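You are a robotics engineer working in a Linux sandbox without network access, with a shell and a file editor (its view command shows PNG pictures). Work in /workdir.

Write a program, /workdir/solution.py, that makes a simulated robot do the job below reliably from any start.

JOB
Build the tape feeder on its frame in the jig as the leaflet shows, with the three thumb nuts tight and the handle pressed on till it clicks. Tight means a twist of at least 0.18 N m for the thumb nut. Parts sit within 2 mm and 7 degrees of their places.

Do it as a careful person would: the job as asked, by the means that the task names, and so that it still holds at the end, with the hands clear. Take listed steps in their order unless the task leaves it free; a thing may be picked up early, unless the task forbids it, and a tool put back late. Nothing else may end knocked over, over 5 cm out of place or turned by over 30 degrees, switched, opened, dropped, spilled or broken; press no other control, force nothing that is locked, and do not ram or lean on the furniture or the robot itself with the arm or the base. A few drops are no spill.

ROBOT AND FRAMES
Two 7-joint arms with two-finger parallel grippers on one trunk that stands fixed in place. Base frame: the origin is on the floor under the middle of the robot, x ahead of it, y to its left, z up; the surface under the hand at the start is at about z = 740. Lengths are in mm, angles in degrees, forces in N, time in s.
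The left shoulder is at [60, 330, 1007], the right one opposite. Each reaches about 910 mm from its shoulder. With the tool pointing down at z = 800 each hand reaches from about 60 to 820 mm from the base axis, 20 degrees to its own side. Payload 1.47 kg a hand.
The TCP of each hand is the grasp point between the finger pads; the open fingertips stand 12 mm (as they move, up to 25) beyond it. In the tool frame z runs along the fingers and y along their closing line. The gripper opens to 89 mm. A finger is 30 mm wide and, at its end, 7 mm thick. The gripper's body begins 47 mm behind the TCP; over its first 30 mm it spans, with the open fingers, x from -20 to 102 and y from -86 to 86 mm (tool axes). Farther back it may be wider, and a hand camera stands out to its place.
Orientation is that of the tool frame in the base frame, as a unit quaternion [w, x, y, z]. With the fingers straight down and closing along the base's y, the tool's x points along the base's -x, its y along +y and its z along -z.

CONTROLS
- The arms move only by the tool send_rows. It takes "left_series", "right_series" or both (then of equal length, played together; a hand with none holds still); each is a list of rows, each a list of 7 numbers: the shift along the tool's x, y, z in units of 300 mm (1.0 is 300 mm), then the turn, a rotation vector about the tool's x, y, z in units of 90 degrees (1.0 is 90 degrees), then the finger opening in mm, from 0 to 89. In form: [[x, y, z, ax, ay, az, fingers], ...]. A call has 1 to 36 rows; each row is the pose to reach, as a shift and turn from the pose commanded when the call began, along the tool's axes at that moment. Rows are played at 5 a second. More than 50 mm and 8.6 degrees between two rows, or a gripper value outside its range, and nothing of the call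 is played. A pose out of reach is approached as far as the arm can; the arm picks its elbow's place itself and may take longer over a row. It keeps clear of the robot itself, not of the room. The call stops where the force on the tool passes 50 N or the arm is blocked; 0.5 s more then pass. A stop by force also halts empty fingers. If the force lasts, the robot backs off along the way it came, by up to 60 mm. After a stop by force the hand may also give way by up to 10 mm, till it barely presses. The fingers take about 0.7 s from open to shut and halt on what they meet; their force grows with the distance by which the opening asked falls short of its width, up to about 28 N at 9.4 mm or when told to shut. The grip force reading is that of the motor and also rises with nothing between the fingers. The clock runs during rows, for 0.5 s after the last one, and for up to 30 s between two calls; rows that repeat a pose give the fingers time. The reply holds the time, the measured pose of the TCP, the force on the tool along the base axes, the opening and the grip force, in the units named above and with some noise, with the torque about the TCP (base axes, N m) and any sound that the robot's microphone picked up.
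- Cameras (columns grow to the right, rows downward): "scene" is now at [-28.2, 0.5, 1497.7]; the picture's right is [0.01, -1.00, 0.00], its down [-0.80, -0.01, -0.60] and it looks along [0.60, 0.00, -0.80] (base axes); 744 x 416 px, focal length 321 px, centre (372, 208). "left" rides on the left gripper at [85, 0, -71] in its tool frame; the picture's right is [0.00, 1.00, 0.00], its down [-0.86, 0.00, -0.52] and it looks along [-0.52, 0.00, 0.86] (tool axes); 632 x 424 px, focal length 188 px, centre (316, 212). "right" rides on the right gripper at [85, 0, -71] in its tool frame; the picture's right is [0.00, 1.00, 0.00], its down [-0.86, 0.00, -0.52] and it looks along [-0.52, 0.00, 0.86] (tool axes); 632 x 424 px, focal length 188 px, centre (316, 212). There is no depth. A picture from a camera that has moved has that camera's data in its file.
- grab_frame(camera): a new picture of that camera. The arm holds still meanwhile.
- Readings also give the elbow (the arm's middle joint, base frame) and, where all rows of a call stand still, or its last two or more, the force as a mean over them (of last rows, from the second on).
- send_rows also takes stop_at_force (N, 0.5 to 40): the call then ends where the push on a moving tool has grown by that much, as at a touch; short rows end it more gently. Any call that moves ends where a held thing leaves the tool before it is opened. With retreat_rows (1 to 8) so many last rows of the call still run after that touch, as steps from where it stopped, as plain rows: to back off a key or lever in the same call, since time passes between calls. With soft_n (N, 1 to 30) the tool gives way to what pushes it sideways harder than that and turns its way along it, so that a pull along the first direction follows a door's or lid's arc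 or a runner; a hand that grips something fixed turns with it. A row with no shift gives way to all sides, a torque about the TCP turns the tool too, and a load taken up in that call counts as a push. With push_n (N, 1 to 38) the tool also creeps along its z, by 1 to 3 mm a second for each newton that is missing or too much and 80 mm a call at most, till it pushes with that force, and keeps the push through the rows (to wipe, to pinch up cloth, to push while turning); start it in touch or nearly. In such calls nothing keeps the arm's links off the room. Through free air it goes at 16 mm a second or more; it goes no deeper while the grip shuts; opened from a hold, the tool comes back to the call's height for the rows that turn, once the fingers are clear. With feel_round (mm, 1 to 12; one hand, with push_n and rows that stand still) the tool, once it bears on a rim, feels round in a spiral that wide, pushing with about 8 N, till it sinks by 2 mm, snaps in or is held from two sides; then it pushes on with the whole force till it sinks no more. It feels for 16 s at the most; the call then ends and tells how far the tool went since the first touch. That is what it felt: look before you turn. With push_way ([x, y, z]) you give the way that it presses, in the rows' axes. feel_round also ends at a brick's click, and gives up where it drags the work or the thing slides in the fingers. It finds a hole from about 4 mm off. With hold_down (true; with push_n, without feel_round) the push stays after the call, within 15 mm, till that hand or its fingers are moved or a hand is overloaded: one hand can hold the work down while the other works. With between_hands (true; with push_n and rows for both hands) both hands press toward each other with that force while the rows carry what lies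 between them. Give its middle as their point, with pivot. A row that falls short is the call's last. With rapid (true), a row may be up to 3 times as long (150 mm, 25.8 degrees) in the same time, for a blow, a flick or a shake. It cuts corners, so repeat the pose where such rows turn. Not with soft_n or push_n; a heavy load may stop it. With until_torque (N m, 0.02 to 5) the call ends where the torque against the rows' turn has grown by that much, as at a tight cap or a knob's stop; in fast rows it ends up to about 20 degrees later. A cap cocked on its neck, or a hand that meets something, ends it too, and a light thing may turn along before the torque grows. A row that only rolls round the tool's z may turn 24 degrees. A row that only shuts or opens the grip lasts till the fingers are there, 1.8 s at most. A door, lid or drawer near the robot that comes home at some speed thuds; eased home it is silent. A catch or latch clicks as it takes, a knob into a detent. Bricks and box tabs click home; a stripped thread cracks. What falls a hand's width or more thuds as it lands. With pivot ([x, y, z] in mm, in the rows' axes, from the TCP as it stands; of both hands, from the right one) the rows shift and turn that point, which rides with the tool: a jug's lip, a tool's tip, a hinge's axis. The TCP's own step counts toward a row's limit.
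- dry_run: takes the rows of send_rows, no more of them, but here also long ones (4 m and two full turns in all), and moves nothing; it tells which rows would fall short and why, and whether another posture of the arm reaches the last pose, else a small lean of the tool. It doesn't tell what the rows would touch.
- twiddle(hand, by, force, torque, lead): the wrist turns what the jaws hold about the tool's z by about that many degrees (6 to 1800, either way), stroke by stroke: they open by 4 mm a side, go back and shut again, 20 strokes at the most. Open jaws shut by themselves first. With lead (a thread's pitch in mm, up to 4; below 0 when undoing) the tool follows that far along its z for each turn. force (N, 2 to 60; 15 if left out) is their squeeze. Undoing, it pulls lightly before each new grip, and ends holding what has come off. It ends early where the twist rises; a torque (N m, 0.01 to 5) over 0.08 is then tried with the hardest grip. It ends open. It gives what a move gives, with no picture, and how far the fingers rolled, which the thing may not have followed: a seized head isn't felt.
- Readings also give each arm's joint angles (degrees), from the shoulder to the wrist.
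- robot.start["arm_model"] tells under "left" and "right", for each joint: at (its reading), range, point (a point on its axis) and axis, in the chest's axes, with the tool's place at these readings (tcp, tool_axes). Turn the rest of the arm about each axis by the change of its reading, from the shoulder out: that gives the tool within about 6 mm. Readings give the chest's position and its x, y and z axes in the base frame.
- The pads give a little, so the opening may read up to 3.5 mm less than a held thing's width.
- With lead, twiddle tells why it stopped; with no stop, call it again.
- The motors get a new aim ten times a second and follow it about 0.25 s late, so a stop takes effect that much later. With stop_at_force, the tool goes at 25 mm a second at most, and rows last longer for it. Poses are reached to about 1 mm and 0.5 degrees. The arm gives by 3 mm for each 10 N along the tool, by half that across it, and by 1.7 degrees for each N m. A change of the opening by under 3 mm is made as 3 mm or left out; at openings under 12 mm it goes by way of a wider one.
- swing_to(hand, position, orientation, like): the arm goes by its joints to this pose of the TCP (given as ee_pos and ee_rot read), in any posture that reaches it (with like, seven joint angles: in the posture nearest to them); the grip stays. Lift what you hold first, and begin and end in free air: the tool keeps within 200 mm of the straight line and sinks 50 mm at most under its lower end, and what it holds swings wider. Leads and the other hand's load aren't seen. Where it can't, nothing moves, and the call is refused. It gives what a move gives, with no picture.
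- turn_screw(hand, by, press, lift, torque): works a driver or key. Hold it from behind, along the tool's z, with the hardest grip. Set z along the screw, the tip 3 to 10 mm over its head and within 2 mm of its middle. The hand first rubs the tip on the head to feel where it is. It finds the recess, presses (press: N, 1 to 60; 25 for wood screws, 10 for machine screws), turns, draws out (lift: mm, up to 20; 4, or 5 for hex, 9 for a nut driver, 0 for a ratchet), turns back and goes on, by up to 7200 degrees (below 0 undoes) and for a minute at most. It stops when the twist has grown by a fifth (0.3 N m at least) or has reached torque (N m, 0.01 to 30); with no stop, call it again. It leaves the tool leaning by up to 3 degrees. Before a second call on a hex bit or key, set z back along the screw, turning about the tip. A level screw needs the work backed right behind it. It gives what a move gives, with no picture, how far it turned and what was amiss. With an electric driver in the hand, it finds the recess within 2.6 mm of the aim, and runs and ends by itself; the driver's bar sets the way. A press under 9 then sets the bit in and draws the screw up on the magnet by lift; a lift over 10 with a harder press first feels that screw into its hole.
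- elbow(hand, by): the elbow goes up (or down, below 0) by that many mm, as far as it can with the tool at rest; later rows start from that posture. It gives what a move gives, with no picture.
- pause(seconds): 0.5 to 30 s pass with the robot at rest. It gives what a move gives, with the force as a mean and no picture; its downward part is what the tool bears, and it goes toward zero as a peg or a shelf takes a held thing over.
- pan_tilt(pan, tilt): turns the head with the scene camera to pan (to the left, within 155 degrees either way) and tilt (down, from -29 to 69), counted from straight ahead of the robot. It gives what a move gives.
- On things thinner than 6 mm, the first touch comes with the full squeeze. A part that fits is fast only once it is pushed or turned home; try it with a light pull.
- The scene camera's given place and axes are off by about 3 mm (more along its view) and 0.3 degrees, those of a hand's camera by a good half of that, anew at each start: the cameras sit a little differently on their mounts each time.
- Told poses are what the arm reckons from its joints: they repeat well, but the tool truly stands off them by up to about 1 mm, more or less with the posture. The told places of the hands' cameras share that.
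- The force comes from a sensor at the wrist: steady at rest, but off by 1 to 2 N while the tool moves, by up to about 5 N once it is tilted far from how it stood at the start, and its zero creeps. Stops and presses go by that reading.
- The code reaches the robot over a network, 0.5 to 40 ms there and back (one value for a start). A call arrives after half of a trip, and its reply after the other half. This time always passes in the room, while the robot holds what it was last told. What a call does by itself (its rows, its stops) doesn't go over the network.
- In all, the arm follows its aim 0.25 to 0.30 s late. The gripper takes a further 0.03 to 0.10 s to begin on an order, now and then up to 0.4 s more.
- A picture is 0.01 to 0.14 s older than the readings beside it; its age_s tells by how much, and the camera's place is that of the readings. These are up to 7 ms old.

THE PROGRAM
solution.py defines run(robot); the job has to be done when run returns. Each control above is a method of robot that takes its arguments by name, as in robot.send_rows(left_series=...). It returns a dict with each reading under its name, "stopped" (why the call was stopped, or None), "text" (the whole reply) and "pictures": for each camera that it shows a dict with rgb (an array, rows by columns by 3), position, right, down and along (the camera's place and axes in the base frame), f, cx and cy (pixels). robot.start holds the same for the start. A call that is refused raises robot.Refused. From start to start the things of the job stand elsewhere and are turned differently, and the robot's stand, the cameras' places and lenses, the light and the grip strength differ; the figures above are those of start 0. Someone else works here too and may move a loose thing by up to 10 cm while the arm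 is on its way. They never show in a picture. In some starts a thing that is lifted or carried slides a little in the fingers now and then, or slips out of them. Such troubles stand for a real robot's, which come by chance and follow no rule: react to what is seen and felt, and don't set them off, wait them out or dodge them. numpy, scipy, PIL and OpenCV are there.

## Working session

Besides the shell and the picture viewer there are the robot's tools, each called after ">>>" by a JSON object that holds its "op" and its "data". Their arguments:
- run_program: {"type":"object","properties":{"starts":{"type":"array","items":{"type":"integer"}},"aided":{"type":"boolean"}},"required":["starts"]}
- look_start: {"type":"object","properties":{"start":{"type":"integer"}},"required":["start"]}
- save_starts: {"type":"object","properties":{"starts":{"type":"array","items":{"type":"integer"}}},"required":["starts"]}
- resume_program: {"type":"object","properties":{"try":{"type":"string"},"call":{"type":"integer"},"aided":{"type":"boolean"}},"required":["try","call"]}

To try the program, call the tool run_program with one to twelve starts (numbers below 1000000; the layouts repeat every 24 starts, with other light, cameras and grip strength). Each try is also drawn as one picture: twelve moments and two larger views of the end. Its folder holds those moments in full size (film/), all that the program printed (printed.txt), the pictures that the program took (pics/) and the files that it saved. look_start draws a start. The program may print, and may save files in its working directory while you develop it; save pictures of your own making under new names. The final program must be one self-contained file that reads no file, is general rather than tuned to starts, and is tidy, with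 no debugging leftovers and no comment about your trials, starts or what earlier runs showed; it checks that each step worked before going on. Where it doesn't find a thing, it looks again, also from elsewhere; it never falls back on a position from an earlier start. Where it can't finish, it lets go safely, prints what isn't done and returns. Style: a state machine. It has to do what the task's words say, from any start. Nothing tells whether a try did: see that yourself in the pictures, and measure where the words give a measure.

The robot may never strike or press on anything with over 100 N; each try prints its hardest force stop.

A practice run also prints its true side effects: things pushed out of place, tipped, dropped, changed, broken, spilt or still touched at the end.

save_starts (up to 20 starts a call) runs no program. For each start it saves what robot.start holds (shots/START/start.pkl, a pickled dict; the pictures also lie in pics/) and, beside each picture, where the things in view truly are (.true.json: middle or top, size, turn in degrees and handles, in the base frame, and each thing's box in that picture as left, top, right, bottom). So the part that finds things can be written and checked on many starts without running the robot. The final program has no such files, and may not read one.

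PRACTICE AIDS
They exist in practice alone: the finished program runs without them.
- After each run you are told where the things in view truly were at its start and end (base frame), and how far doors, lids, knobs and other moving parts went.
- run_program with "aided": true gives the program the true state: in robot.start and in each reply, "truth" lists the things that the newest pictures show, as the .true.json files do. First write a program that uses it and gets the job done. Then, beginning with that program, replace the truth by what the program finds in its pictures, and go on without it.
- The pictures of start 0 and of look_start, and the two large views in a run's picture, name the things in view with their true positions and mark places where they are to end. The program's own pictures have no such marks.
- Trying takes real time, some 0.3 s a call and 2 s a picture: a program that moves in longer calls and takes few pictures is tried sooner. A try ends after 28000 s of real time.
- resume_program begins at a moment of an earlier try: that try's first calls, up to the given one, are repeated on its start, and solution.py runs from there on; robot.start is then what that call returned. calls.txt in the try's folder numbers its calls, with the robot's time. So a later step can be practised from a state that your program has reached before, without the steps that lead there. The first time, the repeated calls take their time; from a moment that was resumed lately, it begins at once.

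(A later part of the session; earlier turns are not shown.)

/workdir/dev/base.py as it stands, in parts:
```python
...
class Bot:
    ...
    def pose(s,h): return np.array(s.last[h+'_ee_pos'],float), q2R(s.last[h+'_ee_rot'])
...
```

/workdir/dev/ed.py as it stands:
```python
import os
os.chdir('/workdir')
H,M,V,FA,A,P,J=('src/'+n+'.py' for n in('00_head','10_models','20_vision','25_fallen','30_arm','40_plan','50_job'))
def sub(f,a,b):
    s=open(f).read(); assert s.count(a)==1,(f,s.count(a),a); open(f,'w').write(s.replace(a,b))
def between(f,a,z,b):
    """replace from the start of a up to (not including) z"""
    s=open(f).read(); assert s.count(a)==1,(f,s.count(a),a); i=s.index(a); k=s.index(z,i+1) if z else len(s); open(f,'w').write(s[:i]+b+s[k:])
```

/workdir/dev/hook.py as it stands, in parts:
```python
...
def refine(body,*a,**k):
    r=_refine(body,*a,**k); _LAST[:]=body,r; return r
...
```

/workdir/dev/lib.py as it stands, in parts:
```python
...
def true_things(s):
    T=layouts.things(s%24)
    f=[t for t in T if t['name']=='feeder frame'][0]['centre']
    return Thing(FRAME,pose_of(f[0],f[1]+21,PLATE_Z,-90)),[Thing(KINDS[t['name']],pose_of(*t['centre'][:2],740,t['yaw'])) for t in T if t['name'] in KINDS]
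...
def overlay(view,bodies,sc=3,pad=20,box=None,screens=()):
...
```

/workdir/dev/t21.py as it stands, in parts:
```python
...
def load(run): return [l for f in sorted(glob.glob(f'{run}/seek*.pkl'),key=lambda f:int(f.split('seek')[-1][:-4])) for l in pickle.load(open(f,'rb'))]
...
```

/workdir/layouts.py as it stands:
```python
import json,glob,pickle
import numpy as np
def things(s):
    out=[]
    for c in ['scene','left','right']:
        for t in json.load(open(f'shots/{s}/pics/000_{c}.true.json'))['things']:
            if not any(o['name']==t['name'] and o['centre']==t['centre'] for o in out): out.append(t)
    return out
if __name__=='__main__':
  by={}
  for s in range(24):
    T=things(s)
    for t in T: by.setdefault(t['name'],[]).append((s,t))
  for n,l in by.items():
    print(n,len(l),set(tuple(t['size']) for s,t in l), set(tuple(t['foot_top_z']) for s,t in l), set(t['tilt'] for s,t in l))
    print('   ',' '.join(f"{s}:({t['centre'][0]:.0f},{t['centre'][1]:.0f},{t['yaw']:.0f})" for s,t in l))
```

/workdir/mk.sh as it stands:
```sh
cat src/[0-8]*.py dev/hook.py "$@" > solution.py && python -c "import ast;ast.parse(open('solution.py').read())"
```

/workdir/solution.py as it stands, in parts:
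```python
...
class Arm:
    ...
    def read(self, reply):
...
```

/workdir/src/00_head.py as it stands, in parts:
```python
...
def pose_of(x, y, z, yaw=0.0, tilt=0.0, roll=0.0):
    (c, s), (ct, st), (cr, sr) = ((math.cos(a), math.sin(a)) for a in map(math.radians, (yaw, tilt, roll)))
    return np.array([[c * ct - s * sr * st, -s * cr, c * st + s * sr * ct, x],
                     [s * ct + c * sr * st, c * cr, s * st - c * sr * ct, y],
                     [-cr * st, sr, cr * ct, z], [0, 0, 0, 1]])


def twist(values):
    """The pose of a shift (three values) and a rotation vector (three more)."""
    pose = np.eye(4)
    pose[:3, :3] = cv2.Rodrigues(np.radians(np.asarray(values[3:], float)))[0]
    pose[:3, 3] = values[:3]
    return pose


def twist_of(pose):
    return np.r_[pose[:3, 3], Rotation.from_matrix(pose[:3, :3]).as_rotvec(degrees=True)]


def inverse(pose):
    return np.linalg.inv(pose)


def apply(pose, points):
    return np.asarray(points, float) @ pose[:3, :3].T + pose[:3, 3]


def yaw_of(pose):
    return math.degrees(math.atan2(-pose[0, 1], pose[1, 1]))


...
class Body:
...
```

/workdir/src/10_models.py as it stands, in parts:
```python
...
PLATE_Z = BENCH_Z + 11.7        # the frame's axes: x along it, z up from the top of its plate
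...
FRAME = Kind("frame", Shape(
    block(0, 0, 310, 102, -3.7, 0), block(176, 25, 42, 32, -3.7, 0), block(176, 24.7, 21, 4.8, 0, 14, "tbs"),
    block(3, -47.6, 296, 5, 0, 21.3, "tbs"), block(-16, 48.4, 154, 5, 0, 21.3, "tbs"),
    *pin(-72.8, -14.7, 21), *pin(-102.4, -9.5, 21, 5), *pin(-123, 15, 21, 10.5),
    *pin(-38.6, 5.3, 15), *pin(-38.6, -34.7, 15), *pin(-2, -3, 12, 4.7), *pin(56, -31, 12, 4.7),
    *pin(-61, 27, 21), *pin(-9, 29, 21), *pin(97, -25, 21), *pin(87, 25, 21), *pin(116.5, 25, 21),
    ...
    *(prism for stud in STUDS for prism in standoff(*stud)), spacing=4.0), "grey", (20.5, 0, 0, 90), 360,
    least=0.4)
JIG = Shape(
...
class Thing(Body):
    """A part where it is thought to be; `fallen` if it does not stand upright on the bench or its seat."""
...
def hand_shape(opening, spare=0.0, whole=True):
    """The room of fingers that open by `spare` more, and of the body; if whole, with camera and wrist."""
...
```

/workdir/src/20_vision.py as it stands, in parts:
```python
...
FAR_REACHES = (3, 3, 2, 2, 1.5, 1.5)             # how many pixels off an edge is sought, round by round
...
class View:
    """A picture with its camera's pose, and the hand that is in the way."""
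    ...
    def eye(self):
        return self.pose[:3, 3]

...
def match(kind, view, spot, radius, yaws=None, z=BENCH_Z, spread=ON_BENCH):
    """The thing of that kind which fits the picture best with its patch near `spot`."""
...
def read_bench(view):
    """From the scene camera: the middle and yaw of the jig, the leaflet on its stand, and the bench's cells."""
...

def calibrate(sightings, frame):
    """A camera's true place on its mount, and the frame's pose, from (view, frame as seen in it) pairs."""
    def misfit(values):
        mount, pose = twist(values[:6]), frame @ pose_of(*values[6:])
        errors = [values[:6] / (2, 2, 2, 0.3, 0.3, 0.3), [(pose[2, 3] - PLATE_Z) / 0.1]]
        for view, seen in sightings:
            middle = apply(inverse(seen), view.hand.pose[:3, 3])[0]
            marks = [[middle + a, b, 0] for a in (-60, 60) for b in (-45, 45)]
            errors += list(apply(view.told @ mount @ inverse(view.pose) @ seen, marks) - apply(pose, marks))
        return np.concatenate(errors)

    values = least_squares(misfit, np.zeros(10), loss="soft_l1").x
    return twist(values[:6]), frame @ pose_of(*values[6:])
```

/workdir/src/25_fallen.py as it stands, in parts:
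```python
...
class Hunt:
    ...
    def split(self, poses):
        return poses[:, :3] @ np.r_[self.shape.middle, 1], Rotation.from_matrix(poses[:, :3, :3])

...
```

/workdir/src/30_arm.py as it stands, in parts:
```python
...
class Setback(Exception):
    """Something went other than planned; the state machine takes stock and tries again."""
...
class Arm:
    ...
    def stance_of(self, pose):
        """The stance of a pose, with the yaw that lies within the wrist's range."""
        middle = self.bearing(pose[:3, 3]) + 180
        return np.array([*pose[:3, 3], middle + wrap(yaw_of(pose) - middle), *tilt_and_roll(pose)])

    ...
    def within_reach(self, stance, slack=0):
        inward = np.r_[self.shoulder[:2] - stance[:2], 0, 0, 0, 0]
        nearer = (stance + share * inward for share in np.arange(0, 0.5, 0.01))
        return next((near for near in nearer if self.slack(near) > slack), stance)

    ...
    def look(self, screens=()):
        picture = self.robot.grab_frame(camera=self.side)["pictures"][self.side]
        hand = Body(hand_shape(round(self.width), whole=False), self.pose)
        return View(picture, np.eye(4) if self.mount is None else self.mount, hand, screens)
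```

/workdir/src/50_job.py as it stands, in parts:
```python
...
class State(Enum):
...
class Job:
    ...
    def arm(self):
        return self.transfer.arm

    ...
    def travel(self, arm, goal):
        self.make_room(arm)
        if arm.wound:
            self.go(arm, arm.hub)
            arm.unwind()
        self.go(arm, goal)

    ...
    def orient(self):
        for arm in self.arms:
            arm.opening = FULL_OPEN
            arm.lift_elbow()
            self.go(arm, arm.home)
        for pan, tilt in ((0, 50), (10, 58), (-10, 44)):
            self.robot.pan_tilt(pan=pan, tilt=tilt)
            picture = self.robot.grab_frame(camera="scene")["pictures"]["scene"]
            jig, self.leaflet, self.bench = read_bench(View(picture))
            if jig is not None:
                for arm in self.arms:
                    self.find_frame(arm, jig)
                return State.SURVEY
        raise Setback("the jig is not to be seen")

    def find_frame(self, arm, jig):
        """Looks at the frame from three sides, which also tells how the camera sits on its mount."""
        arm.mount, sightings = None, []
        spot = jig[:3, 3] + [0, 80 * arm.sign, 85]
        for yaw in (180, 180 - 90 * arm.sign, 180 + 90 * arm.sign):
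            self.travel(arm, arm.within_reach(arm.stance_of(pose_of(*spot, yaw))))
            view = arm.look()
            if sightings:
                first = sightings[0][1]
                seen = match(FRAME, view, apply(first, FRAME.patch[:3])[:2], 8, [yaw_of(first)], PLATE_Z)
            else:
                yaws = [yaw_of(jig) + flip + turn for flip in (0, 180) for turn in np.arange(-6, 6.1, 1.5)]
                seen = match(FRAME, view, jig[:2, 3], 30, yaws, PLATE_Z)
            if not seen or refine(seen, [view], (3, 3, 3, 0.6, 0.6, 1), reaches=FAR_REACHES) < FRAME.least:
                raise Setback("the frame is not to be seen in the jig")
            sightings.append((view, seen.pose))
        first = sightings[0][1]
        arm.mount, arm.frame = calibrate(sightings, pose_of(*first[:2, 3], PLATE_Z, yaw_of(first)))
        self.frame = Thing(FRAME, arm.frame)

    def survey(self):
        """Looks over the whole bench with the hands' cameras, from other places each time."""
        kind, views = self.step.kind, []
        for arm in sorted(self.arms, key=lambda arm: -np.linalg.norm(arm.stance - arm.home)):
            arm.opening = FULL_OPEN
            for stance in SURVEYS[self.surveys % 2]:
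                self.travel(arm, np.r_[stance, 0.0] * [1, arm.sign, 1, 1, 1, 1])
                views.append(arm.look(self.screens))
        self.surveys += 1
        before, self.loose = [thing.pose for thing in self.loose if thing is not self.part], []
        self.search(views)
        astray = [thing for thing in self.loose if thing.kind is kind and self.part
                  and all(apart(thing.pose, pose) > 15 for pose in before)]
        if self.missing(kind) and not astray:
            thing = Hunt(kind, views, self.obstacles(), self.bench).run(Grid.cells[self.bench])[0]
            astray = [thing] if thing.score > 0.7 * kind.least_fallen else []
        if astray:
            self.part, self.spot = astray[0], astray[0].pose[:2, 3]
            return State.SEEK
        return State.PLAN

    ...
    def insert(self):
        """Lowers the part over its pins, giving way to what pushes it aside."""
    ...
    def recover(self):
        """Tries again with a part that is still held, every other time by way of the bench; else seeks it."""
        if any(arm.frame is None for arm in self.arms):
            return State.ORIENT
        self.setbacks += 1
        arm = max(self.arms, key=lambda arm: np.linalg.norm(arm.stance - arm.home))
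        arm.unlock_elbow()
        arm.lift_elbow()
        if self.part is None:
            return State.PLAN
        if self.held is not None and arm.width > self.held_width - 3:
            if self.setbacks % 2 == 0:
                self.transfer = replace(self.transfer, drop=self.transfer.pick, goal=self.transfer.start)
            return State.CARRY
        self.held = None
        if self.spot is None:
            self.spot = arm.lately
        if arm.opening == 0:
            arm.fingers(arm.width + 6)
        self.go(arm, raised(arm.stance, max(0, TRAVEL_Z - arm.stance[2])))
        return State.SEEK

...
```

```bash
cd /workdir && python dev/sm.py 032 | cut -c1-600; grep -E "mount|found" runs/032_start110/trace.txt | head -3 | cut -c1-200;  grep -E "mount" runs/02[5-7]*/trace.txt runs/032*/trace.txt | sed 's/runs.//;s/.trace.txt//' | awk '{print $1,$3,$4,$5,$6,$7,$8,$10,$11,$15}' | grep -E "start(110|86|62|84)"; sed -n 1,34p runs/032_start110/trace.txt | sed 's/F\[.*\] w/w/' | cut -c1-130
```

```text
032_start110 t780 not done: white gear, yellow gear, sprocket wheel, stepper d 
  white gear: #73 INSERT! white gear has slid off its pins  #94 INSERT! white gear does not go down on its seat  [573 193 777] lean72 s1.32 w15 10,-7>75 [457 198 751] lean9 s1.42 w15 0>-10 [442 215 755] lean3 s1.37 w15 3>0 #149 GRASP! white gear is not between fingers (last fit 0.08 z745.2) [466 253 753] lean14 s1.30 w15 4,2>-10 #161 GRASP! white gear is not between fingers (last fit 0.27 z742.6) [468 257 753] lean12 s1.53 w15 2,-1>-10 #174 GRASP! white gear is not between fingers (last fit 0.38 z743.4) [469 259 755] lean3 s1.33 w15 -4,3>-5 [444 149 755] lean4 s1.45 w15 0>5 [450 175 752] lean8
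032_start112 t980 done 
  sprocket wheel: #112 CARRY! left arm 3  [530 275 745] lean1 s2.01 w46.7 0>0 #130 CARRY! left arm 10  [586 225 745] lean2 s2.00 w46.7 0>0
  thumb nut: #403 CARRY! right arm 6  [583 -318 753] lean89 s1.42 w25 15,3>-30 [694 -186 746] lean2 s1.68 w25.6 0>0
  handle: [720 -210 753] lean1 s1.86 w22.1 0>0
032_start90 t1134 done 
  guide roller: [689 292 750] lean1 s2.03 w14.1 0>0
  latch lever: #221 CARRY! right arm 24  [473 -60 749] lean1 s1.73 w12.0 0>0
  thumb nut: [690 90 746] lean1 s1.77 w25.6 0>0 #415 CARRY! right arm 10  [724 -132 746] lean1 s1.56 w25.6 0>0 [720 -60 746] lean1 s1.60 w25.6 0>0 [690 -30 746] lean0 s1.77 w25.6 0>0
032_start91 t946 done 
  sprocket wheel: #107 CARRY! right arm 8  [450 98 745] lean1 s1.88 w46.7 0>0
  control card: [721 181 746] lean1 s2.08 w14.0 0>0
  peel wheel: [749 -269 748] lean1 s2.25 w36.0 0>0
032_start92 t874 done 
  side cover: #258 CARRY! left arm 4  [722 -12 748] lean0 s1.35 w14.1 20>20
  thumb nut: [659 -300 746] lean0 s1.75 w25.6 0>0
032_start93 t864 done 
  latch lever: [720 -391 749] lean2 s1.75 w12.0 0>0
  mount [0.18 2.01 2.37 -0.59 0.08 0.05] frame [577.43 120.90 751.70 0.00 0.00 -89.95]
  mount [-1.99 0.69 -2.53 0.00 -0.14 -0.02] frame [576.12 118.44 751.70 -0.00 -0.00 -90.06]
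  found [('thumb', 591, -290, 1.0), ('pinch', 745, -136, 0.99), ('guide', 776, 304, 0.96), ('sproc', 379, 292, 0.95), ('yello', 638, 456, 0.94), ('guide', 623, 339, 0.94), ('contr', 619, 577, 0.93), (
027_start84: [0.49 -0.06 0.01 0.02 0.02 -0.01] [576.34 118.66 -90.08]
027_start84: [0.77 0.92 -2.91 -0.10 0.06 0.00] [575.34 118.38 -90.05]
027_start86: [0.93 1.08 2.33 0.01 0.10 0.03] [575.76 118.65 -89.96]
027_start86: [-0.45 -1.04 -1.76 0.03 -0.06 -0.02] [576.21 118.59 -90.06]
032_start110: [0.18 2.01 2.37 -0.59 0.08 0.05] [577.43 120.90 -89.95]
032_start110: [-1.99 0.69 -2.53 0.00 -0.14 -0.02] [576.12 118.44 -90.06]
ORIENT white gear
  1 t1 elbow l {'hand': 'left', 'by': 300} p[409.8 215.3 1094.2] w88.9/0.1 j7 -152.1/-25  
  2 t6 20 l  p[345.8 529.5 962.4] w88.9/0.0 j7 -39.2/-28  
  3 t7 3 l  p[340.4 560.0 949.9] w88.9/0.2 j7 -29.1/-29  
  4 t8 elbow l {'hand': 'left', 'by': 300} p[340.4 559.7 950.1] w88.9/0.0 j7 -36.1/-11  
  5 t12 20 r  p[344.3 -560.3 959.4] w88.9/0.1 j7 -20.3/-8  
  6 t14 3 r  p[340.5 -560.1 950.1] w88.9/0.1 j7 -35.5/-11  
  7 t15 pan_tilt r {'pan': 0, 'tilt': 50} p[340.6 -560.2 950.2] w88.9/0.1 j7 -35.5/-11  
  8 pic 0 scene
  9 t18 13 l  p[582.3 182.9 836.3] w88.9/0.0 j7 21.2/16  
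  10 pic 1 left
  11 t22 12 l  p[582.8 183.7 836.9] w88.9/0.1 j7 -61.9/32  
  12 t22 elbow l {'hand': 'left', 'by': 300} p[582.9 183.8 836.9] w88.9/0.1 j7 -67.1/20  
  13 pic 2 left
  14 t27 20 l  p[582.9 182.9 837.4] w88.9/0.1 j7 87.0/-7  
  15 t28 3 l  p[583.1 183.0 836.7] w88.9/0.1 j7 102.4/-10  
  16 pic 3 left
  mount [0.18 2.01 2.37 -0.59 0.08 0.05] frame [577.43 120.90 751.70 0.00 0.00 -89.95]
  17 t32 13 l  p[340.0 561.2 949.6] w88.9/0.0 j7 -24.9/-38  
  18 t33 elbow l {'hand': 'left', 'by': 300} p[339.9 560.9 949.4] w88.9/0.0 j7 -28.9/-30  
  19 t37 18 r  p[584.0 23.5 836.5] w88.9/0.1 j7 44.1/23  
  20 t38 elbow r {'hand': 'right', 'by': 300} p[583.8 23.0 836.7] w88.9/0.1 j7 39.2/12  
  21 pic 4 right
  22 t42 12 r  p[583.3 23.3 836.7] w88.9/0.0 j7 -43.8/28  
  23 t43 elbow r {'hand': 'right', 'by': 300} p[583.6 23.5 836.9] w88.9/0.1 j7 -48.2/18  
  24 pic 5 right
  25 t47 20 r  p[582.9 23.0 836.3] w88.9/0.0 j7 102.6/-12  
  26 t48 3 r  p[583.1 24.3 837.0] w88.9/0.0 j7 117.5/-15  
  27 pic 6 right
  mount [-1.99 0.69 -2.53 0.00 -0.14 -0.02] frame [576.12 118.44 751.70 -0.00 -0.00 -90.06]
SURVEY white gear
  28 t52 14 r  p[364.7 -420.6 919.9] w88.9/0.1 j7 1.8/-36  
  29 t53 elbow r {'hand': 'right', 'by': 300} p[365.0 -420.1 919.7] w88.9/0.1 j7 -9.1/-16  
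  30 pic 7 right
```

```bash
cd /workdir && cat > dev/t25.py <<'E'
# t25.py RUN : redo the frame finding of a run and draw it
from lib import *
def sightings(L,side):
    jig,_,_=read_bench(View(L[0][4])); out=[]
    for l in [l for l in L[1:7] if l[1]==side]:
        view=View(l[4],np.eye(4),Body(hand_shape(round(l[3]),0,False),l[2]))
        if out:
            first=out[0][1]; seen=match(FRAME,view,apply(first,FRAME.patch[:3])[:2],8,[yaw_of(first)],PLATE_Z)
        else:
            seen=match(FRAME,view,jig[:2,3],30,[yaw_of(jig)+f+t for f in (0,180) for t in np.arange(-6,6.1,1.5)],PLATE_Z)
        s0=seen.score; s=refine(seen,[view],(3,3,3,0.6,0.6,1),reaches=FAR_REACHES); out.append((view,seen.pose,s0,s))
    return out
if __name__=='__main__':
    L=pickle.load(open(f'runs/{sys.argv[1]}/log.pkl','rb')); ims=[]
    for side in ('left','right'):
        S=sightings(L,side)
        for v,p,s0,s in S: print(side,twist_of(p),round(s0,2),round(s,2)); ims.append(overlay(v,[Thing(FRAME,p)],2,box=[0,0,632,340]))
        m,f=calibrate([s[:2] for s in S],pose_of(*S[0][1][:2,3],PLATE_Z,yaw_of(S[0][1]))); print(twist_of(m),twist_of(f))
    cv2.imwrite('v1.png',np.vstack(ims[:3])[...,::-1])
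E
python dev/t25.py 032_start110
```

```text
left [574.75 121.3  749.09   0.49  -0.89 -89.93] 0.63 0.74
left [578.93 115.67 753.25  -0.35  -1.24 -89.61] 0.64 0.69
left [577.29 126.15 752.59   0.83   0.21 -90.28] 0.62 0.66
[ 0.18  2.01  2.37 -0.59  0.08  0.05] [577.43 120.9  751.7    0.     0.   -89.95]
right [575.7  114.81 749.56   0.16  -0.38 -90.  ] 0.62 0.8
right [577.78 117.9  749.     0.59  -0.36 -89.96] 0.64 0.83
right [573.77 119.87 749.38   0.34   0.17 -90.04] 0.7 0.84
[-1.99  0.69 -2.53  0.   -0.14 -0.02] [576.12 118.44 751.7   -0.    -0.   -90.06]
```

View /workdir/v1.png

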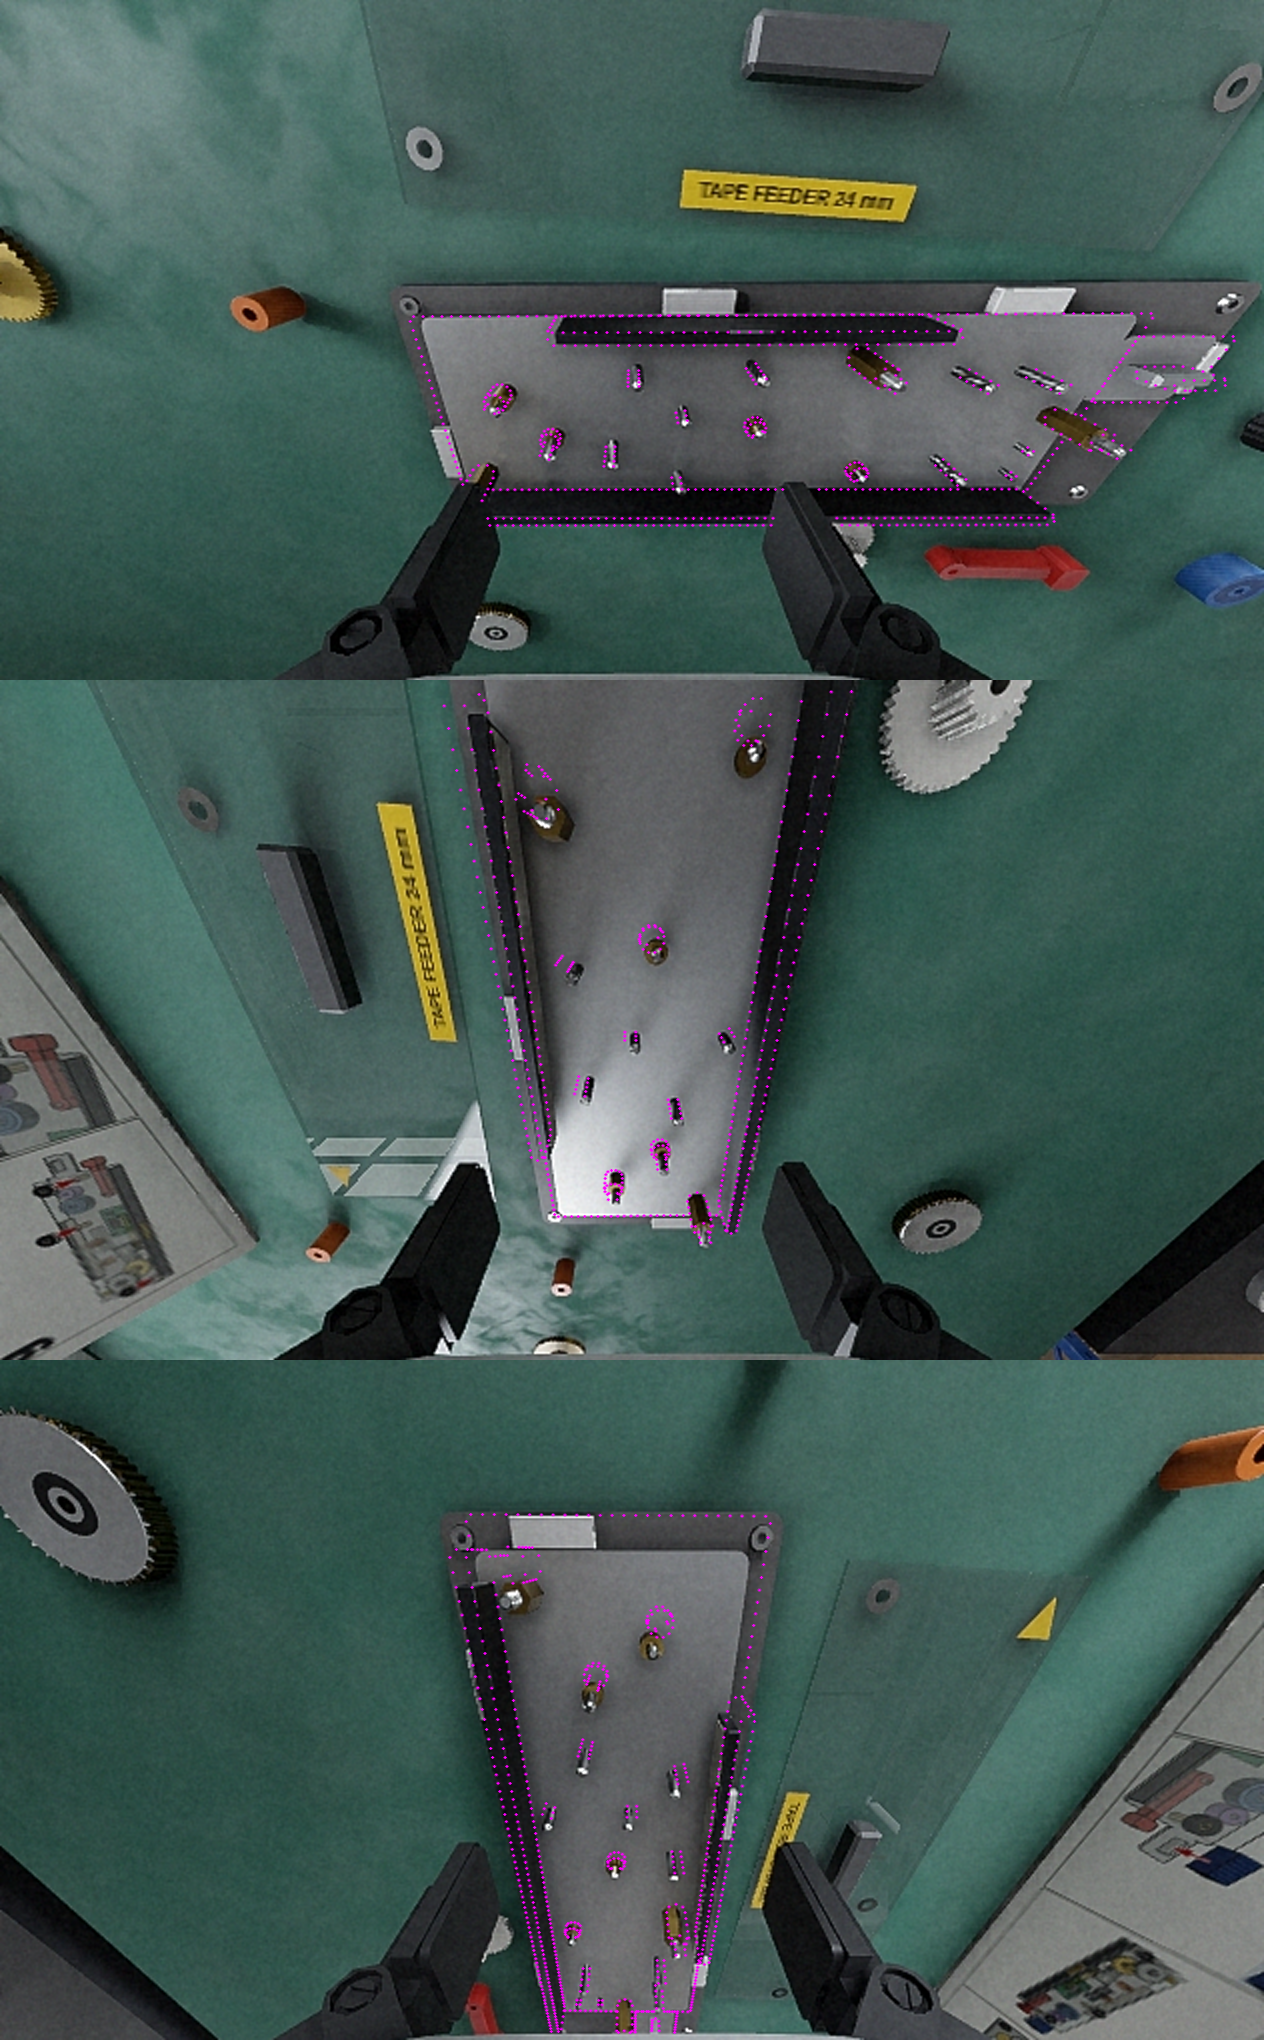

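```bash
cd /workdir && cat > dev/mkcal.py <<'E'
# collect the first seven pictures of every logged run
import glob,pickle,os
out=pickle.load(open('/workdir/dev/cal.pkl','rb')) if os.path.exists('/workdir/dev/cal.pkl') else {}
for f in sorted(glob.glob('/workdir/runs/0[0-9][0-9]_*/log.pkl')):
    r=f.split('/')[-2]; s=int(r.split('start')[1])
    if int(r[:3])<17 or s in out: continue
    try: L=pickle.load(open(f,'rb'))
    except Exception as e: continue
    if len(L)>6 and [l[1] for l in L[:7]]==['scene']+['left']*3+['right']*3 and all(l[0]=='orient' for l in L[:7]): out[s]=[(*l[:5],None) for l in L[:7]]
pickle.dump(out,open('/workdir/dev/cal.pkl','wb')); print(sorted(out))
E
python dev/mkcal.py; cat > dev/t26.py <<'E'
from lib import *
from multiprocessing import Pool
C=pickle.load(open('dev/cal.pkl','rb'))
def job(s):
    L=C[s]; jig,_,_=read_bench(View(L[0][4])); out=[]
    for side in ('left','right'):
        S=[]; txt=''
        for l in [l for l in L[1:7] if l[1]==side]:
            view=View(l[4],np.eye(4),Body(hand_shape(round(l[3]),0,False),l[2]))
            if not S: first=match(FRAME,view,jig[:2,3],30,[yaw_of(jig)+f+t for f in (0,180) for t in np.arange(-6,6.1,1.5)],PLATE_Z).pose
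            H=[]
            for dz in np.arange(-7.5,7.6,1.5):
                seen=match(FRAME,view,apply(first,FRAME.patch[:3])[:2],12,yaw_of(first)+np.array([-.6,0,.6]),PLATE_Z+dz)
                seen.score=refine(seen,[view],(2,2,2,0.25,0.25,0.5),reaches=(2,1.5,1.5,1.5)); H.append(seen)
            H.sort(key=lambda t:-t.score); o=[t for t in H if np.linalg.norm(t.pose[:3,3]-H[0].pose[:3,3])>2]
            txt+=f' {H[0].score:.2f}/{o[0].score if o else 0:.2f}x{len(H)-len(o)}'; S.append((view,H[0].pose)); first=S[0][1]
        m,f=calibrate(S,pose_of(*first[:2,3],PLATE_Z,yaw_of(first)))
        res=[np.linalg.norm((v.told@m@inverse(v.pose)@p)[:3,3]-f[:3,3]) for v,p in S]
        T=true_things(s)[0].pose
        out.append(f'{txt} m{twist_of(m)[:3].round(1)} r{max(res):.1f} e{(f-T)[:2,3].round(1)}')
    return f'{s} '+' |'.join(out)
with Pool(2) as p:
    for o in p.imap(job,sorted(C)): print(o,flush=True)
E
time python dev/t26.py
```

```text
[56, 64, 65, 66, 67, 68, 69, 70, 72, 73, 75, 76, 78, 79, 82, 83, 84, 85, 86, 87, 88, 89, 90, 91, 92, 93, 110, 112]
56  0.93/0.83x5 0.93/0.84x4 0.94/0.78x5 m[-1.7  1.9  2.2] r0.5 e[ 0.3 -0. ] | 0.90/0.70x5 0.86/0.66x4 0.85/0.77x5 m[1.3 0.2 2.6] r0.4 e[ 0.1 -0.8]
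64  0.83/0.67x5 0.81/0.69x5 0.74/0.50x6 m[ 0.1 -0.1  0.7] r0.4 e[-0.2 -0. ] | 0.94/0.78x5 0.84/0.78x6 0.94/0.83x6 m[-0.6  0.6 -0.3] r0.8 e[-0.2 -0.1]
65  0.89/0.75x4 0.97/0.68x6 0.90/0.76x6 m[0.7 0.4 3.8] r0.5 e[0.6 0.4] | 0.90/0.79x4 0.78/0.67x5 0.87/0.73x6 m[ 0.8 -0.2 -0.4] r0.8 e[-1.1 -0.1]
66  0.90/0.79x5 0.93/0.82x5 0.87/0.73x6 m[-0.6 -0.6  0.9] r0.7 e[-0.  -0.2] | 0.90/0.79x4 0.84/0.75x4 0.85/0.77x5 m[-1.9 -1.5 -0.1] r0.8 e[-0.7  0.8]
67  0.91/0.73x5 0.94/0.73x6 0.88/0.69x6 m[ 0.9 -0.3 -1.6] r0.5 e[ 0.3 -0.2] | 0.93/0.80x4 0.86/0.62x5 0.89/0.74x6 m[-0.5 -0.4  0.6] r0.3 e[-0.4 -0.2]
68  0.93/0.75x5 0.95/0.79x5 0.94/0.80x5 m[-0.   0.  -0.5] r0.5 e[-0.2  0. ] | 0.91/0.77x4 0.86/0.67x5 0.90/0.80x6 m[-1.3 -0.9 -3.3] r0.5 e[-1.1  0.3]
69  0.89/0.81x4 0.90/0.72x5 0.85/0.66x6 m[0.7 1.4 0.8] r0.3 e[-0.2 -0. ] | 0.89/0.80x4 0.76/0.61x6 0.86/0.76x5 m[-0.6  0.3  2. ] r0.7 e[-0.1  0.6]
70  0.91/0.75x5 0.93/0.65x6 0.91/0.62x6 m[ 2.3 -0.5  3.9] r0.5 e[ 0.9 -0.4] | 0.94/0.85x4 0.89/0.62x5 0.93/0.83x5 m[-1.5 -1.1  4.9] r0.6 e[0.5 0. ]
72  0.93/0.77x4 0.96/0.77x5 0.94/0.66x6 m[ 0.1 -0.2  3.9] r1.0 e[-0.2  0. ] | 0.82/0.72x3 0.80/0.58x5 0.82/0.68x5 m[-0.1 -1.2  4.3] r0.8 e[-0.3 -0. ]
73  0.91/0.68x5 0.90/0.72x5 0.89/0.64x6 m[ 2.2 -1.5  0.8] r0.8 e[0.1 0.2] | 0.91/0.74x5 0.83/0.63x6 0.89/0.79x5 m[-1.7 -2.3  0.1] r0.6 e[-0.1 -0.2]
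75  0.92/0.74x5 0.97/0.85x5 0.92/0.85x6 m[-0.3  1.2  3. ] r0.4 e[0.1 0.6] | 0.92/0.80x5 0.92/0.72x6 0.85/0.79x3 m[ 0.6  0.  -1.1] r0.5 e[ 0.2 -0.5]
76  0.80/0.70x5 0.78/0.49x6 0.70/0.58x5 m[0.8 1.  1.1] r0.4 e[ 0.1 -0.3] | 0.92/0.74x5 0.85/0.77x5 0.88/0.71x6 m[-0.9 -0.3  1.4] r0.5 e[-0.1 -0.7]
78  0.90/0.65x6 0.91/0.68x5 0.87/0.64x6 m[-0.1  0.  -2.6] r0.4 e[ 0.8 -0.2] | 0.92/0.78x4 0.89/0.81x4 0.92/0.86x6 m[-1.9 -2.6  0.6] r0.7 e[-0.  -0.8]
79  0.90/0.81x3 0.90/0.71x5 0.90/0.78x6 m[-0.  -0.2  0.4] r0.5 e[-1.6 -0.5] | 0.84/0.78x3 0.84/0.62x6 0.83/0.73x4 m[-0.2 -0.7  1.3] r0.5 e[-0.7  0.2]
82  0.87/0.59x6 0.88/0.76x4 0.89/0.62x6 m[ 0.9 -0.6  1.5] r0.8 e[-0.4 -0.1] | 0.93/0.80x4 0.87/0.83x5 0.92/0.83x5 m[-0.2  0.5  1.8] r0.5 e[ 0.4 -0. ]
83  0.92/0.76x5 0.96/0.70x5 0.90/0.69x5 m[-0.5 -0.3 -1. ] r0.6 e[-0.  -0.5] | 0.94/0.83x3 0.87/0.75x5 0.92/0.82x5 m[ 0.5 -1.   0.5] r0.8 e[ 0.4 -0.4]
84  0.94/0.77x4 0.92/0.83x5 0.88/0.67x6 m[ 0.5 -0.3  0.2] r0.7 e[ 0.3 -0.4] | 0.92/0.85x4 0.83/0.61x6 0.86/0.71x6 m[ 1.   0.4 -3.8] r0.8 e[-0.7  0.6]
85  0.88/0.67x5 0.88/0.62x6 0.82/0.60x6 m[0.5 0.6 0.6] r0.4 e[0.1 0.2] | 0.92/0.75x4 0.83/0.60x5 0.90/0.79x6 m[-1.  -3.3  2. ] r0.9 e[0.2 0. ]
86  0.89/0.70x5 0.92/0.68x5 0.88/0.70x6 m[0.9 0.9 2.4] r0.3 e[-0.3 -0.3] | 0.90/0.81x4 0.86/0.67x5 0.92/0.74x6 m[-0.5 -0.8 -1.9] r0.7 e[ 0.2 -0.4]
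87  0.91/0.59x5 0.90/0.63x5 0.90/0.58x6 m[-0.6  0.1  5.6] r0.4 e[-0.2 -0.1] | 0.94/0.77x5 0.90/0.70x5 0.91/0.80x5 m[1.6 0.5 3.1] r0.7 e[ 0.  -0.1]
88  0.90/0.70x5 0.90/0.71x5 0.82/0.61x6 m[1.3 0.3 1.7] r0.7 e[0.4 0. ] | 0.92/0.76x4 0.84/0.53x6 0.87/0.72x5 m[ 0.  -1.4  3.9] r0.5 e[-0.   0.3]
89  0.92/0.79x4 0.90/0.79x5 0.88/0.62x6 m[-0.7  0.2  1.7] r0.2 e[ 0.1 -0.1] | 0.92/0.81x4 0.88/0.81x5 0.91/0.68x7 m[-0.1  0.1  3. ] r0.4 e[ 0.5 -0.3]
90  0.89/0.61x6 0.90/0.75x5 0.89/0.62x7 m[-1.2  0.3  1. ] r0.5 e[0.  0.1] | 0.79/0.61x4 0.70/0.55x6 0.79/0.65x5 m[ 0.1 -0.9  1.5] r0.6 e[-0.2  0.3]
91  0.84/0.52x6 0.84/0.72x5 0.75/0.49x7 m[-0.6 -0.2 -1.4] r0.3 e[ 0.2 -0.7] | 0.90/0.75x4 0.78/0.59x5 0.87/0.72x6 m[-0.3 -2.5  0.4] r0.3 e[0.7 0.3]
92  0.86/0.57x6 0.85/0.76x5 0.80/0.57x6 m[ 0.7  0.8 -0.4] r0.4 e[-0.1  0.1] | 0.93/0.80x4 0.90/0.76x5 0.93/0.88x6 m[-0.1 -1.4  2.5] r0.7 e[-0.3 -0. ]
93  0.89/0.70x4 0.86/0.67x5 0.82/0.65x7 m[-0.2  1.6  3.6] r0.3 e[-0.2 -0.6] | 0.86/0.70x4 0.77/0.70x5 0.78/0.76x5 m[-0.9  0.4  2.3] r0.4 e[ 0.5 -0.6]
110  0.93/0.73x4 0.94/0.74x4 0.89/0.72x4 m[ 0.5  0.6 -6.1] r0.6 e[-0.1 -0.2] | 0.91/0.78x4 0.84/0.68x5 0.86/0.76x5 m[-1.5  0.7 -3.1] r0.6 e[-0.1  0. ]
112  0.89/0.72x4 0.92/0.68x5 0.89/0.66x5 m[-0.4  0.1  4.5] r0.6 e[-1.5 -1.4] | 0.92/0.80x4 0.88/0.72x4 0.90/0.72x6 m[ 1.2 -0.8  2.4] r0.7 e[-0.3  0.1]
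real	5m57.483s
user	11m21.094s
sys	0m21.681s
```

```bash
cd /workdir && python - <<'E'
import sys; sys.path.insert(0,'dev')
from ed import *
sub(V,'''def calibrate(sightings, frame):
    """A camera's true place on its mount, and the frame's pose, from (view, frame as seen in it) pairs."""
''','''def sight_frame(view, guesses):
    """The frame near one of those poses, as a camera shows it whose own place is in doubt."""
    things = (match(FRAME, view, apply(guess, FRAME.patch[:3])[:2], 12, yaw_of(guess) + np.linspace(-1.2, 1.2, 5),
                    PLATE_Z + off, (2, 2, 2, 0.25, 0.25, 0.5)) for guess in guesses for off in range(-9, 10, 2))
    return max(filter(None, things), key=lambda thing: thing.score, default=None)


def calibrate(sightings):
    """From (view, frame's pose in it) pairs: the camera's true place on its mount, the frame's pose, the misfit."""
    first = sightings[0][1]
    frame = pose_of(*first[:2, 3], PLATE_Z, yaw_of(first))

''')
sub(V,'''    values = least_squares(misfit, np.zeros(10), loss="soft_l1").x
    return twist(values[:6]), frame @ pose_of(*values[6:])
''','''    fit = least_squares(misfit, np.zeros(10), loss="soft_l1")
    return twist(fit.x[:6]), frame @ pose_of(*fit.x[6:]), abs(fit.fun[7:]).max()
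''')
sub(V,'errors = [values[:6] / (2, 2, 2, 0.3','errors = [values[:6] / (2, 2, 3, 0.3')
between(J,'    def find_frame(self','    def survey','''    def find_frame(self, arm, jig):
        """Looks at the frame from three sides, which also tells how the camera sits on its mount."""
        arm.mount, arm.frame, sightings, guesses = None, None, [], []
        spot = jig[:3, 3] + [0, 80 * arm.sign, 85] + min(self.setbacks, 2) * self.random.uniform(0, 12, 3)
        for yaw in (180, 180 - 90 * arm.sign, 180 + 90 * arm.sign):
            self.travel(arm, arm.within_reach(arm.stance_of(pose_of(*spot, yaw))))
            view = arm.look()
            rough = (match(FRAME, view, jig[:2, 3], 30, yaw_of(jig) + flip + np.arange(-6, 7), PLATE_Z)
                     for flip in (0, 180))
            seen = sight_frame(view, guesses or [thing.pose for thing in rough if thing])
            if not seen or seen.score < FRAME.least:
                raise Setback("the frame is not to be seen in the jig")
            guesses = [seen.pose]
            sightings.append((view, seen.pose))
        mount, frame, misfit = calibrate(sightings)
        if misfit > 2:
            raise Setback("the looks at the frame do not agree")
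        arm.mount, arm.frame, self.frame = mount, frame, Thing(FRAME, frame)

''')
sub(J,'''        if any(arm.frame is None for arm in self.arms):
            return State.ORIENT
        self.setbacks += 1
''','''        self.setbacks += 1
        if any(arm.frame is None for arm in self.arms):
            return State.ORIENT
''')
sub(J,'''                    self.find_frame(arm, jig)
                return''','''                    self.find_frame(arm, jig)
                self.setbacks = 0
                return''')
sub(M,'least=0.4)','least=0.55)')
E
cat > dev/t26.py <<'E'
from lib import *
from multiprocessing import Pool
C=pickle.load(open('dev/cal.pkl','rb'))
def job(s):
    L=C[s]; jig,_,_=read_bench(View(L[0][4])); out=[]; t0=time.time()
    for side in ('left','right'):
        S=[]; sc=[]; guesses=[]
        for l in [l for l in L[1:7] if l[1]==side]:
            pic=dict(l[4])
            if len(sys.argv)>1:   # a camera that sits farther off
                off=np.random.default_rng(s).normal(0,1,3)*[1.5,1.5,3]; pic['position']=np.array(pic['position'])+off@np.array([pic[k] for k in('right','down','along')])
            view=View(pic,np.eye(4),Body(hand_shape(round(l[3]),0,False),l[2]))
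            rough=(match(FRAME,view,jig[:2,3],30,yaw_of(jig)+f+np.arange(-6,7),PLATE_Z) for f in (0,180))
            seen=sight_frame(view,guesses or [t.pose for t in rough if t]); guesses=[seen.pose]; S.append((view,seen.pose)); sc.append(seen.score)
        m,f,r=calibrate(S); T=true_things(s)[0].pose
        out.append(f'{min(sc):.2f} m{twist_of(m)[:3].round(0)} r{r:.1f} e{(f-T)[:2,3].round(1)}')
    return f'{s} '+' |'.join(out)+f' {time.time()-t0:.0f}s'
with Pool(2) as p:
    for o in p.imap(job,sorted(C)): print(o,flush=True)
E
time python dev/t26.py x
```

```text
56 0.92 m[-1.  2. -3.] r0.6 e[ 0.3 -0.1] |0.86 m[ 3. -0. -3.] r1.0 e[ 0.1 -0.9] 24s
64 0.74 m[1. 0. 5.] r0.5 e[-0.2  0. ] |0.84 m[0. 1. 4.] r1.0 e[-0.3 -0.1] 22s
65 0.89 m[2. 0. 0.] r0.7 e[0.6 0.5] |0.78 m[ 2. -0. -4.] r0.8 e[-1.3  0. ] 18s
66 0.87 m[-1.  0.  2.] r0.6 e[-0.  -0.2] |0.83 m[-3. -1.  1.] r0.9 e[-0.7  0.8] 21s
67 0.88 m[ 2. -0. -1.] r0.6 e[ 0.4 -0.2] |0.85 m[ 0. -0.  1.] r0.5 e[-0.4 -0.2] 19s
68 0.92 m[-3. -1. -3.] r0.8 e[-0.3 -0.1] |0.85 m[-4. -2. -5.] r1.1 e[-1.   0.3] 21s
69 0.85 m[-0.  1. -7.] r0.6 e[-0.2 -0. ] |0.76 m[-1. -0. -6.] r0.7 e[-0.1  0.5] 20s
70 0.91 m[2. 1. 1.] r0.7 e[ 0.9 -0.4] |0.90 m[-1.  0.  2.] r1.2 e[ 0.5 -0. ] 20s
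72 0.93 m[1. 0. 2.] r0.9 e[-0.2  0.1] |0.79 m[ 1. -1.  2.] r1.4 e[-0.4 -0.2] 20s
73 0.90 m[ 4. -3.  2.] r0.8 e[0.1 0.2] |0.83 m[-0. -3.  1.] r1.1 e[-0.2 -0.1] 23s
75 0.92 m[1. 1. 2.] r0.6 e[0.1 0.6] |0.85 m[ 2. -0. -2.] r0.9 e[ 0.3 -0.4] 19s
76 0.69 m[ 2. -1. -2.] r0.3 e[ 0.1 -0.3] |0.86 m[-0. -3. -1.] r0.8 e[-0.2 -0.7] 21s
78 0.88 m[ 1. -0. -2.] r0.8 e[ 0.8 -0.2] |0.89 m[-1. -3.  2.] r0.9 e[-0.1 -0.7] 18s
79 0.90 m[-1.  1. -1.] r0.5 e[-1.6 -0.5] |0.84 m[-1.  0.  0.] r0.9 e[-0.5  0.1] 22s
82 0.87 m[-1. -2. -2.] r0.7 e[-0.5 -0.2] |0.88 m[-3. -1. -1.] r0.8 e[ 0.4 -0.1] 20s
83 0.90 m[ 1.  1. -1.] r0.5 e[ 0.1 -0.5] |0.87 m[ 3. -0.  0.] r0.8 e[ 0.3 -0.3] 20s
84 0.88 m[3. 0. 7.] r0.5 e[ 0.4 -0.4] |0.83 m[3. 1. 3.] r0.7 e[-0.7  0.6] 20s
85 0.82 m[-1.  2.  3.] r0.6 e[0.1 0.3] |0.81 m[-3. -2.  5.] r0.7 e[ 0.3 -0. ] 22s
86 0.88 m[3. 1. 0.] r0.7 e[-0.3 -0.4] |0.86 m[ 2. -1. -4.] r1.1 e[ 0.1 -0.4] 20s
87 0.88 m[-1.  0.  4.] r0.7 e[-0.2 -0.1] |0.90 m[1. 1. 2.] r0.7 e[ 0.  -0.2] 21s
88 0.82 m[2. 1. 5.] r0.8 e[ 0.4 -0. ] |0.84 m[ 1. -1.  7.] r0.9 e[-0.1  0.3] 19s
89 0.88 m[-0.  1. -2.] r0.8 e[ 0.  -0.1] |0.88 m[ 1.  0. -0.] r0.6 e[ 0.4 -0.3] 20s
90 0.89 m[-4.  1.  1.] r0.7 e[-0.   0.1] |0.70 m[-2. -0.  2.] r0.7 e[-0.1  0.3] 19s
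91 0.75 m[-1. -1.  3.] r0.6 e[ 0.2 -0.7] |0.78 m[-0. -4.  4.] r0.7 e[0.7 0.4] 24s
92 0.79 m[4. 2. 4.] r0.5 e[-0.1  0. ] |0.89 m[ 3. -0.  7.] r0.6 e[-0.4 -0. ] 19s
93 0.82 m[-2.  3.  0.] r0.7 e[-0.2 -0.6] |0.77 m[-2.  1. -1.] r1.1 e[ 0.5 -0.7] 20s
110 0.85 m[  0.   1. -10.] r0.5 e[-0.1 -0.2] |0.84 m[-2.  0. -7.] r0.8 e[-0.2  0.1] 23s
112 0.90 m[ 1. -1.  6.] r0.7 e[-1.4 -1.4] |0.87 m[ 3. -2.  4.] r0.8 e[-0.3  0. ] 11s
real	4m46.670s
user	9m20.324s
sys	0m8.899s
```

```bash
cd /workdir && sh mk.sh && wc -l solution.py src/*.py && python -c "import ast;ast.parse(open('solution.py').read())" && ls
```

```text
  1896 solution.py
   244 src/00_head.py
   188 src/10_models.py
   283 src/20_vision.py
   144 src/25_fallen.py
   188 src/30_arm.py
   201 src/40_plan.py
   579 src/50_job.py
  3723 total
dev
layouts.py
mk.sh
pics
runs
shots
solution.py
src
src_bak_019
src_bak_025
src_bak_026
start0
v1.png
v2.png
```

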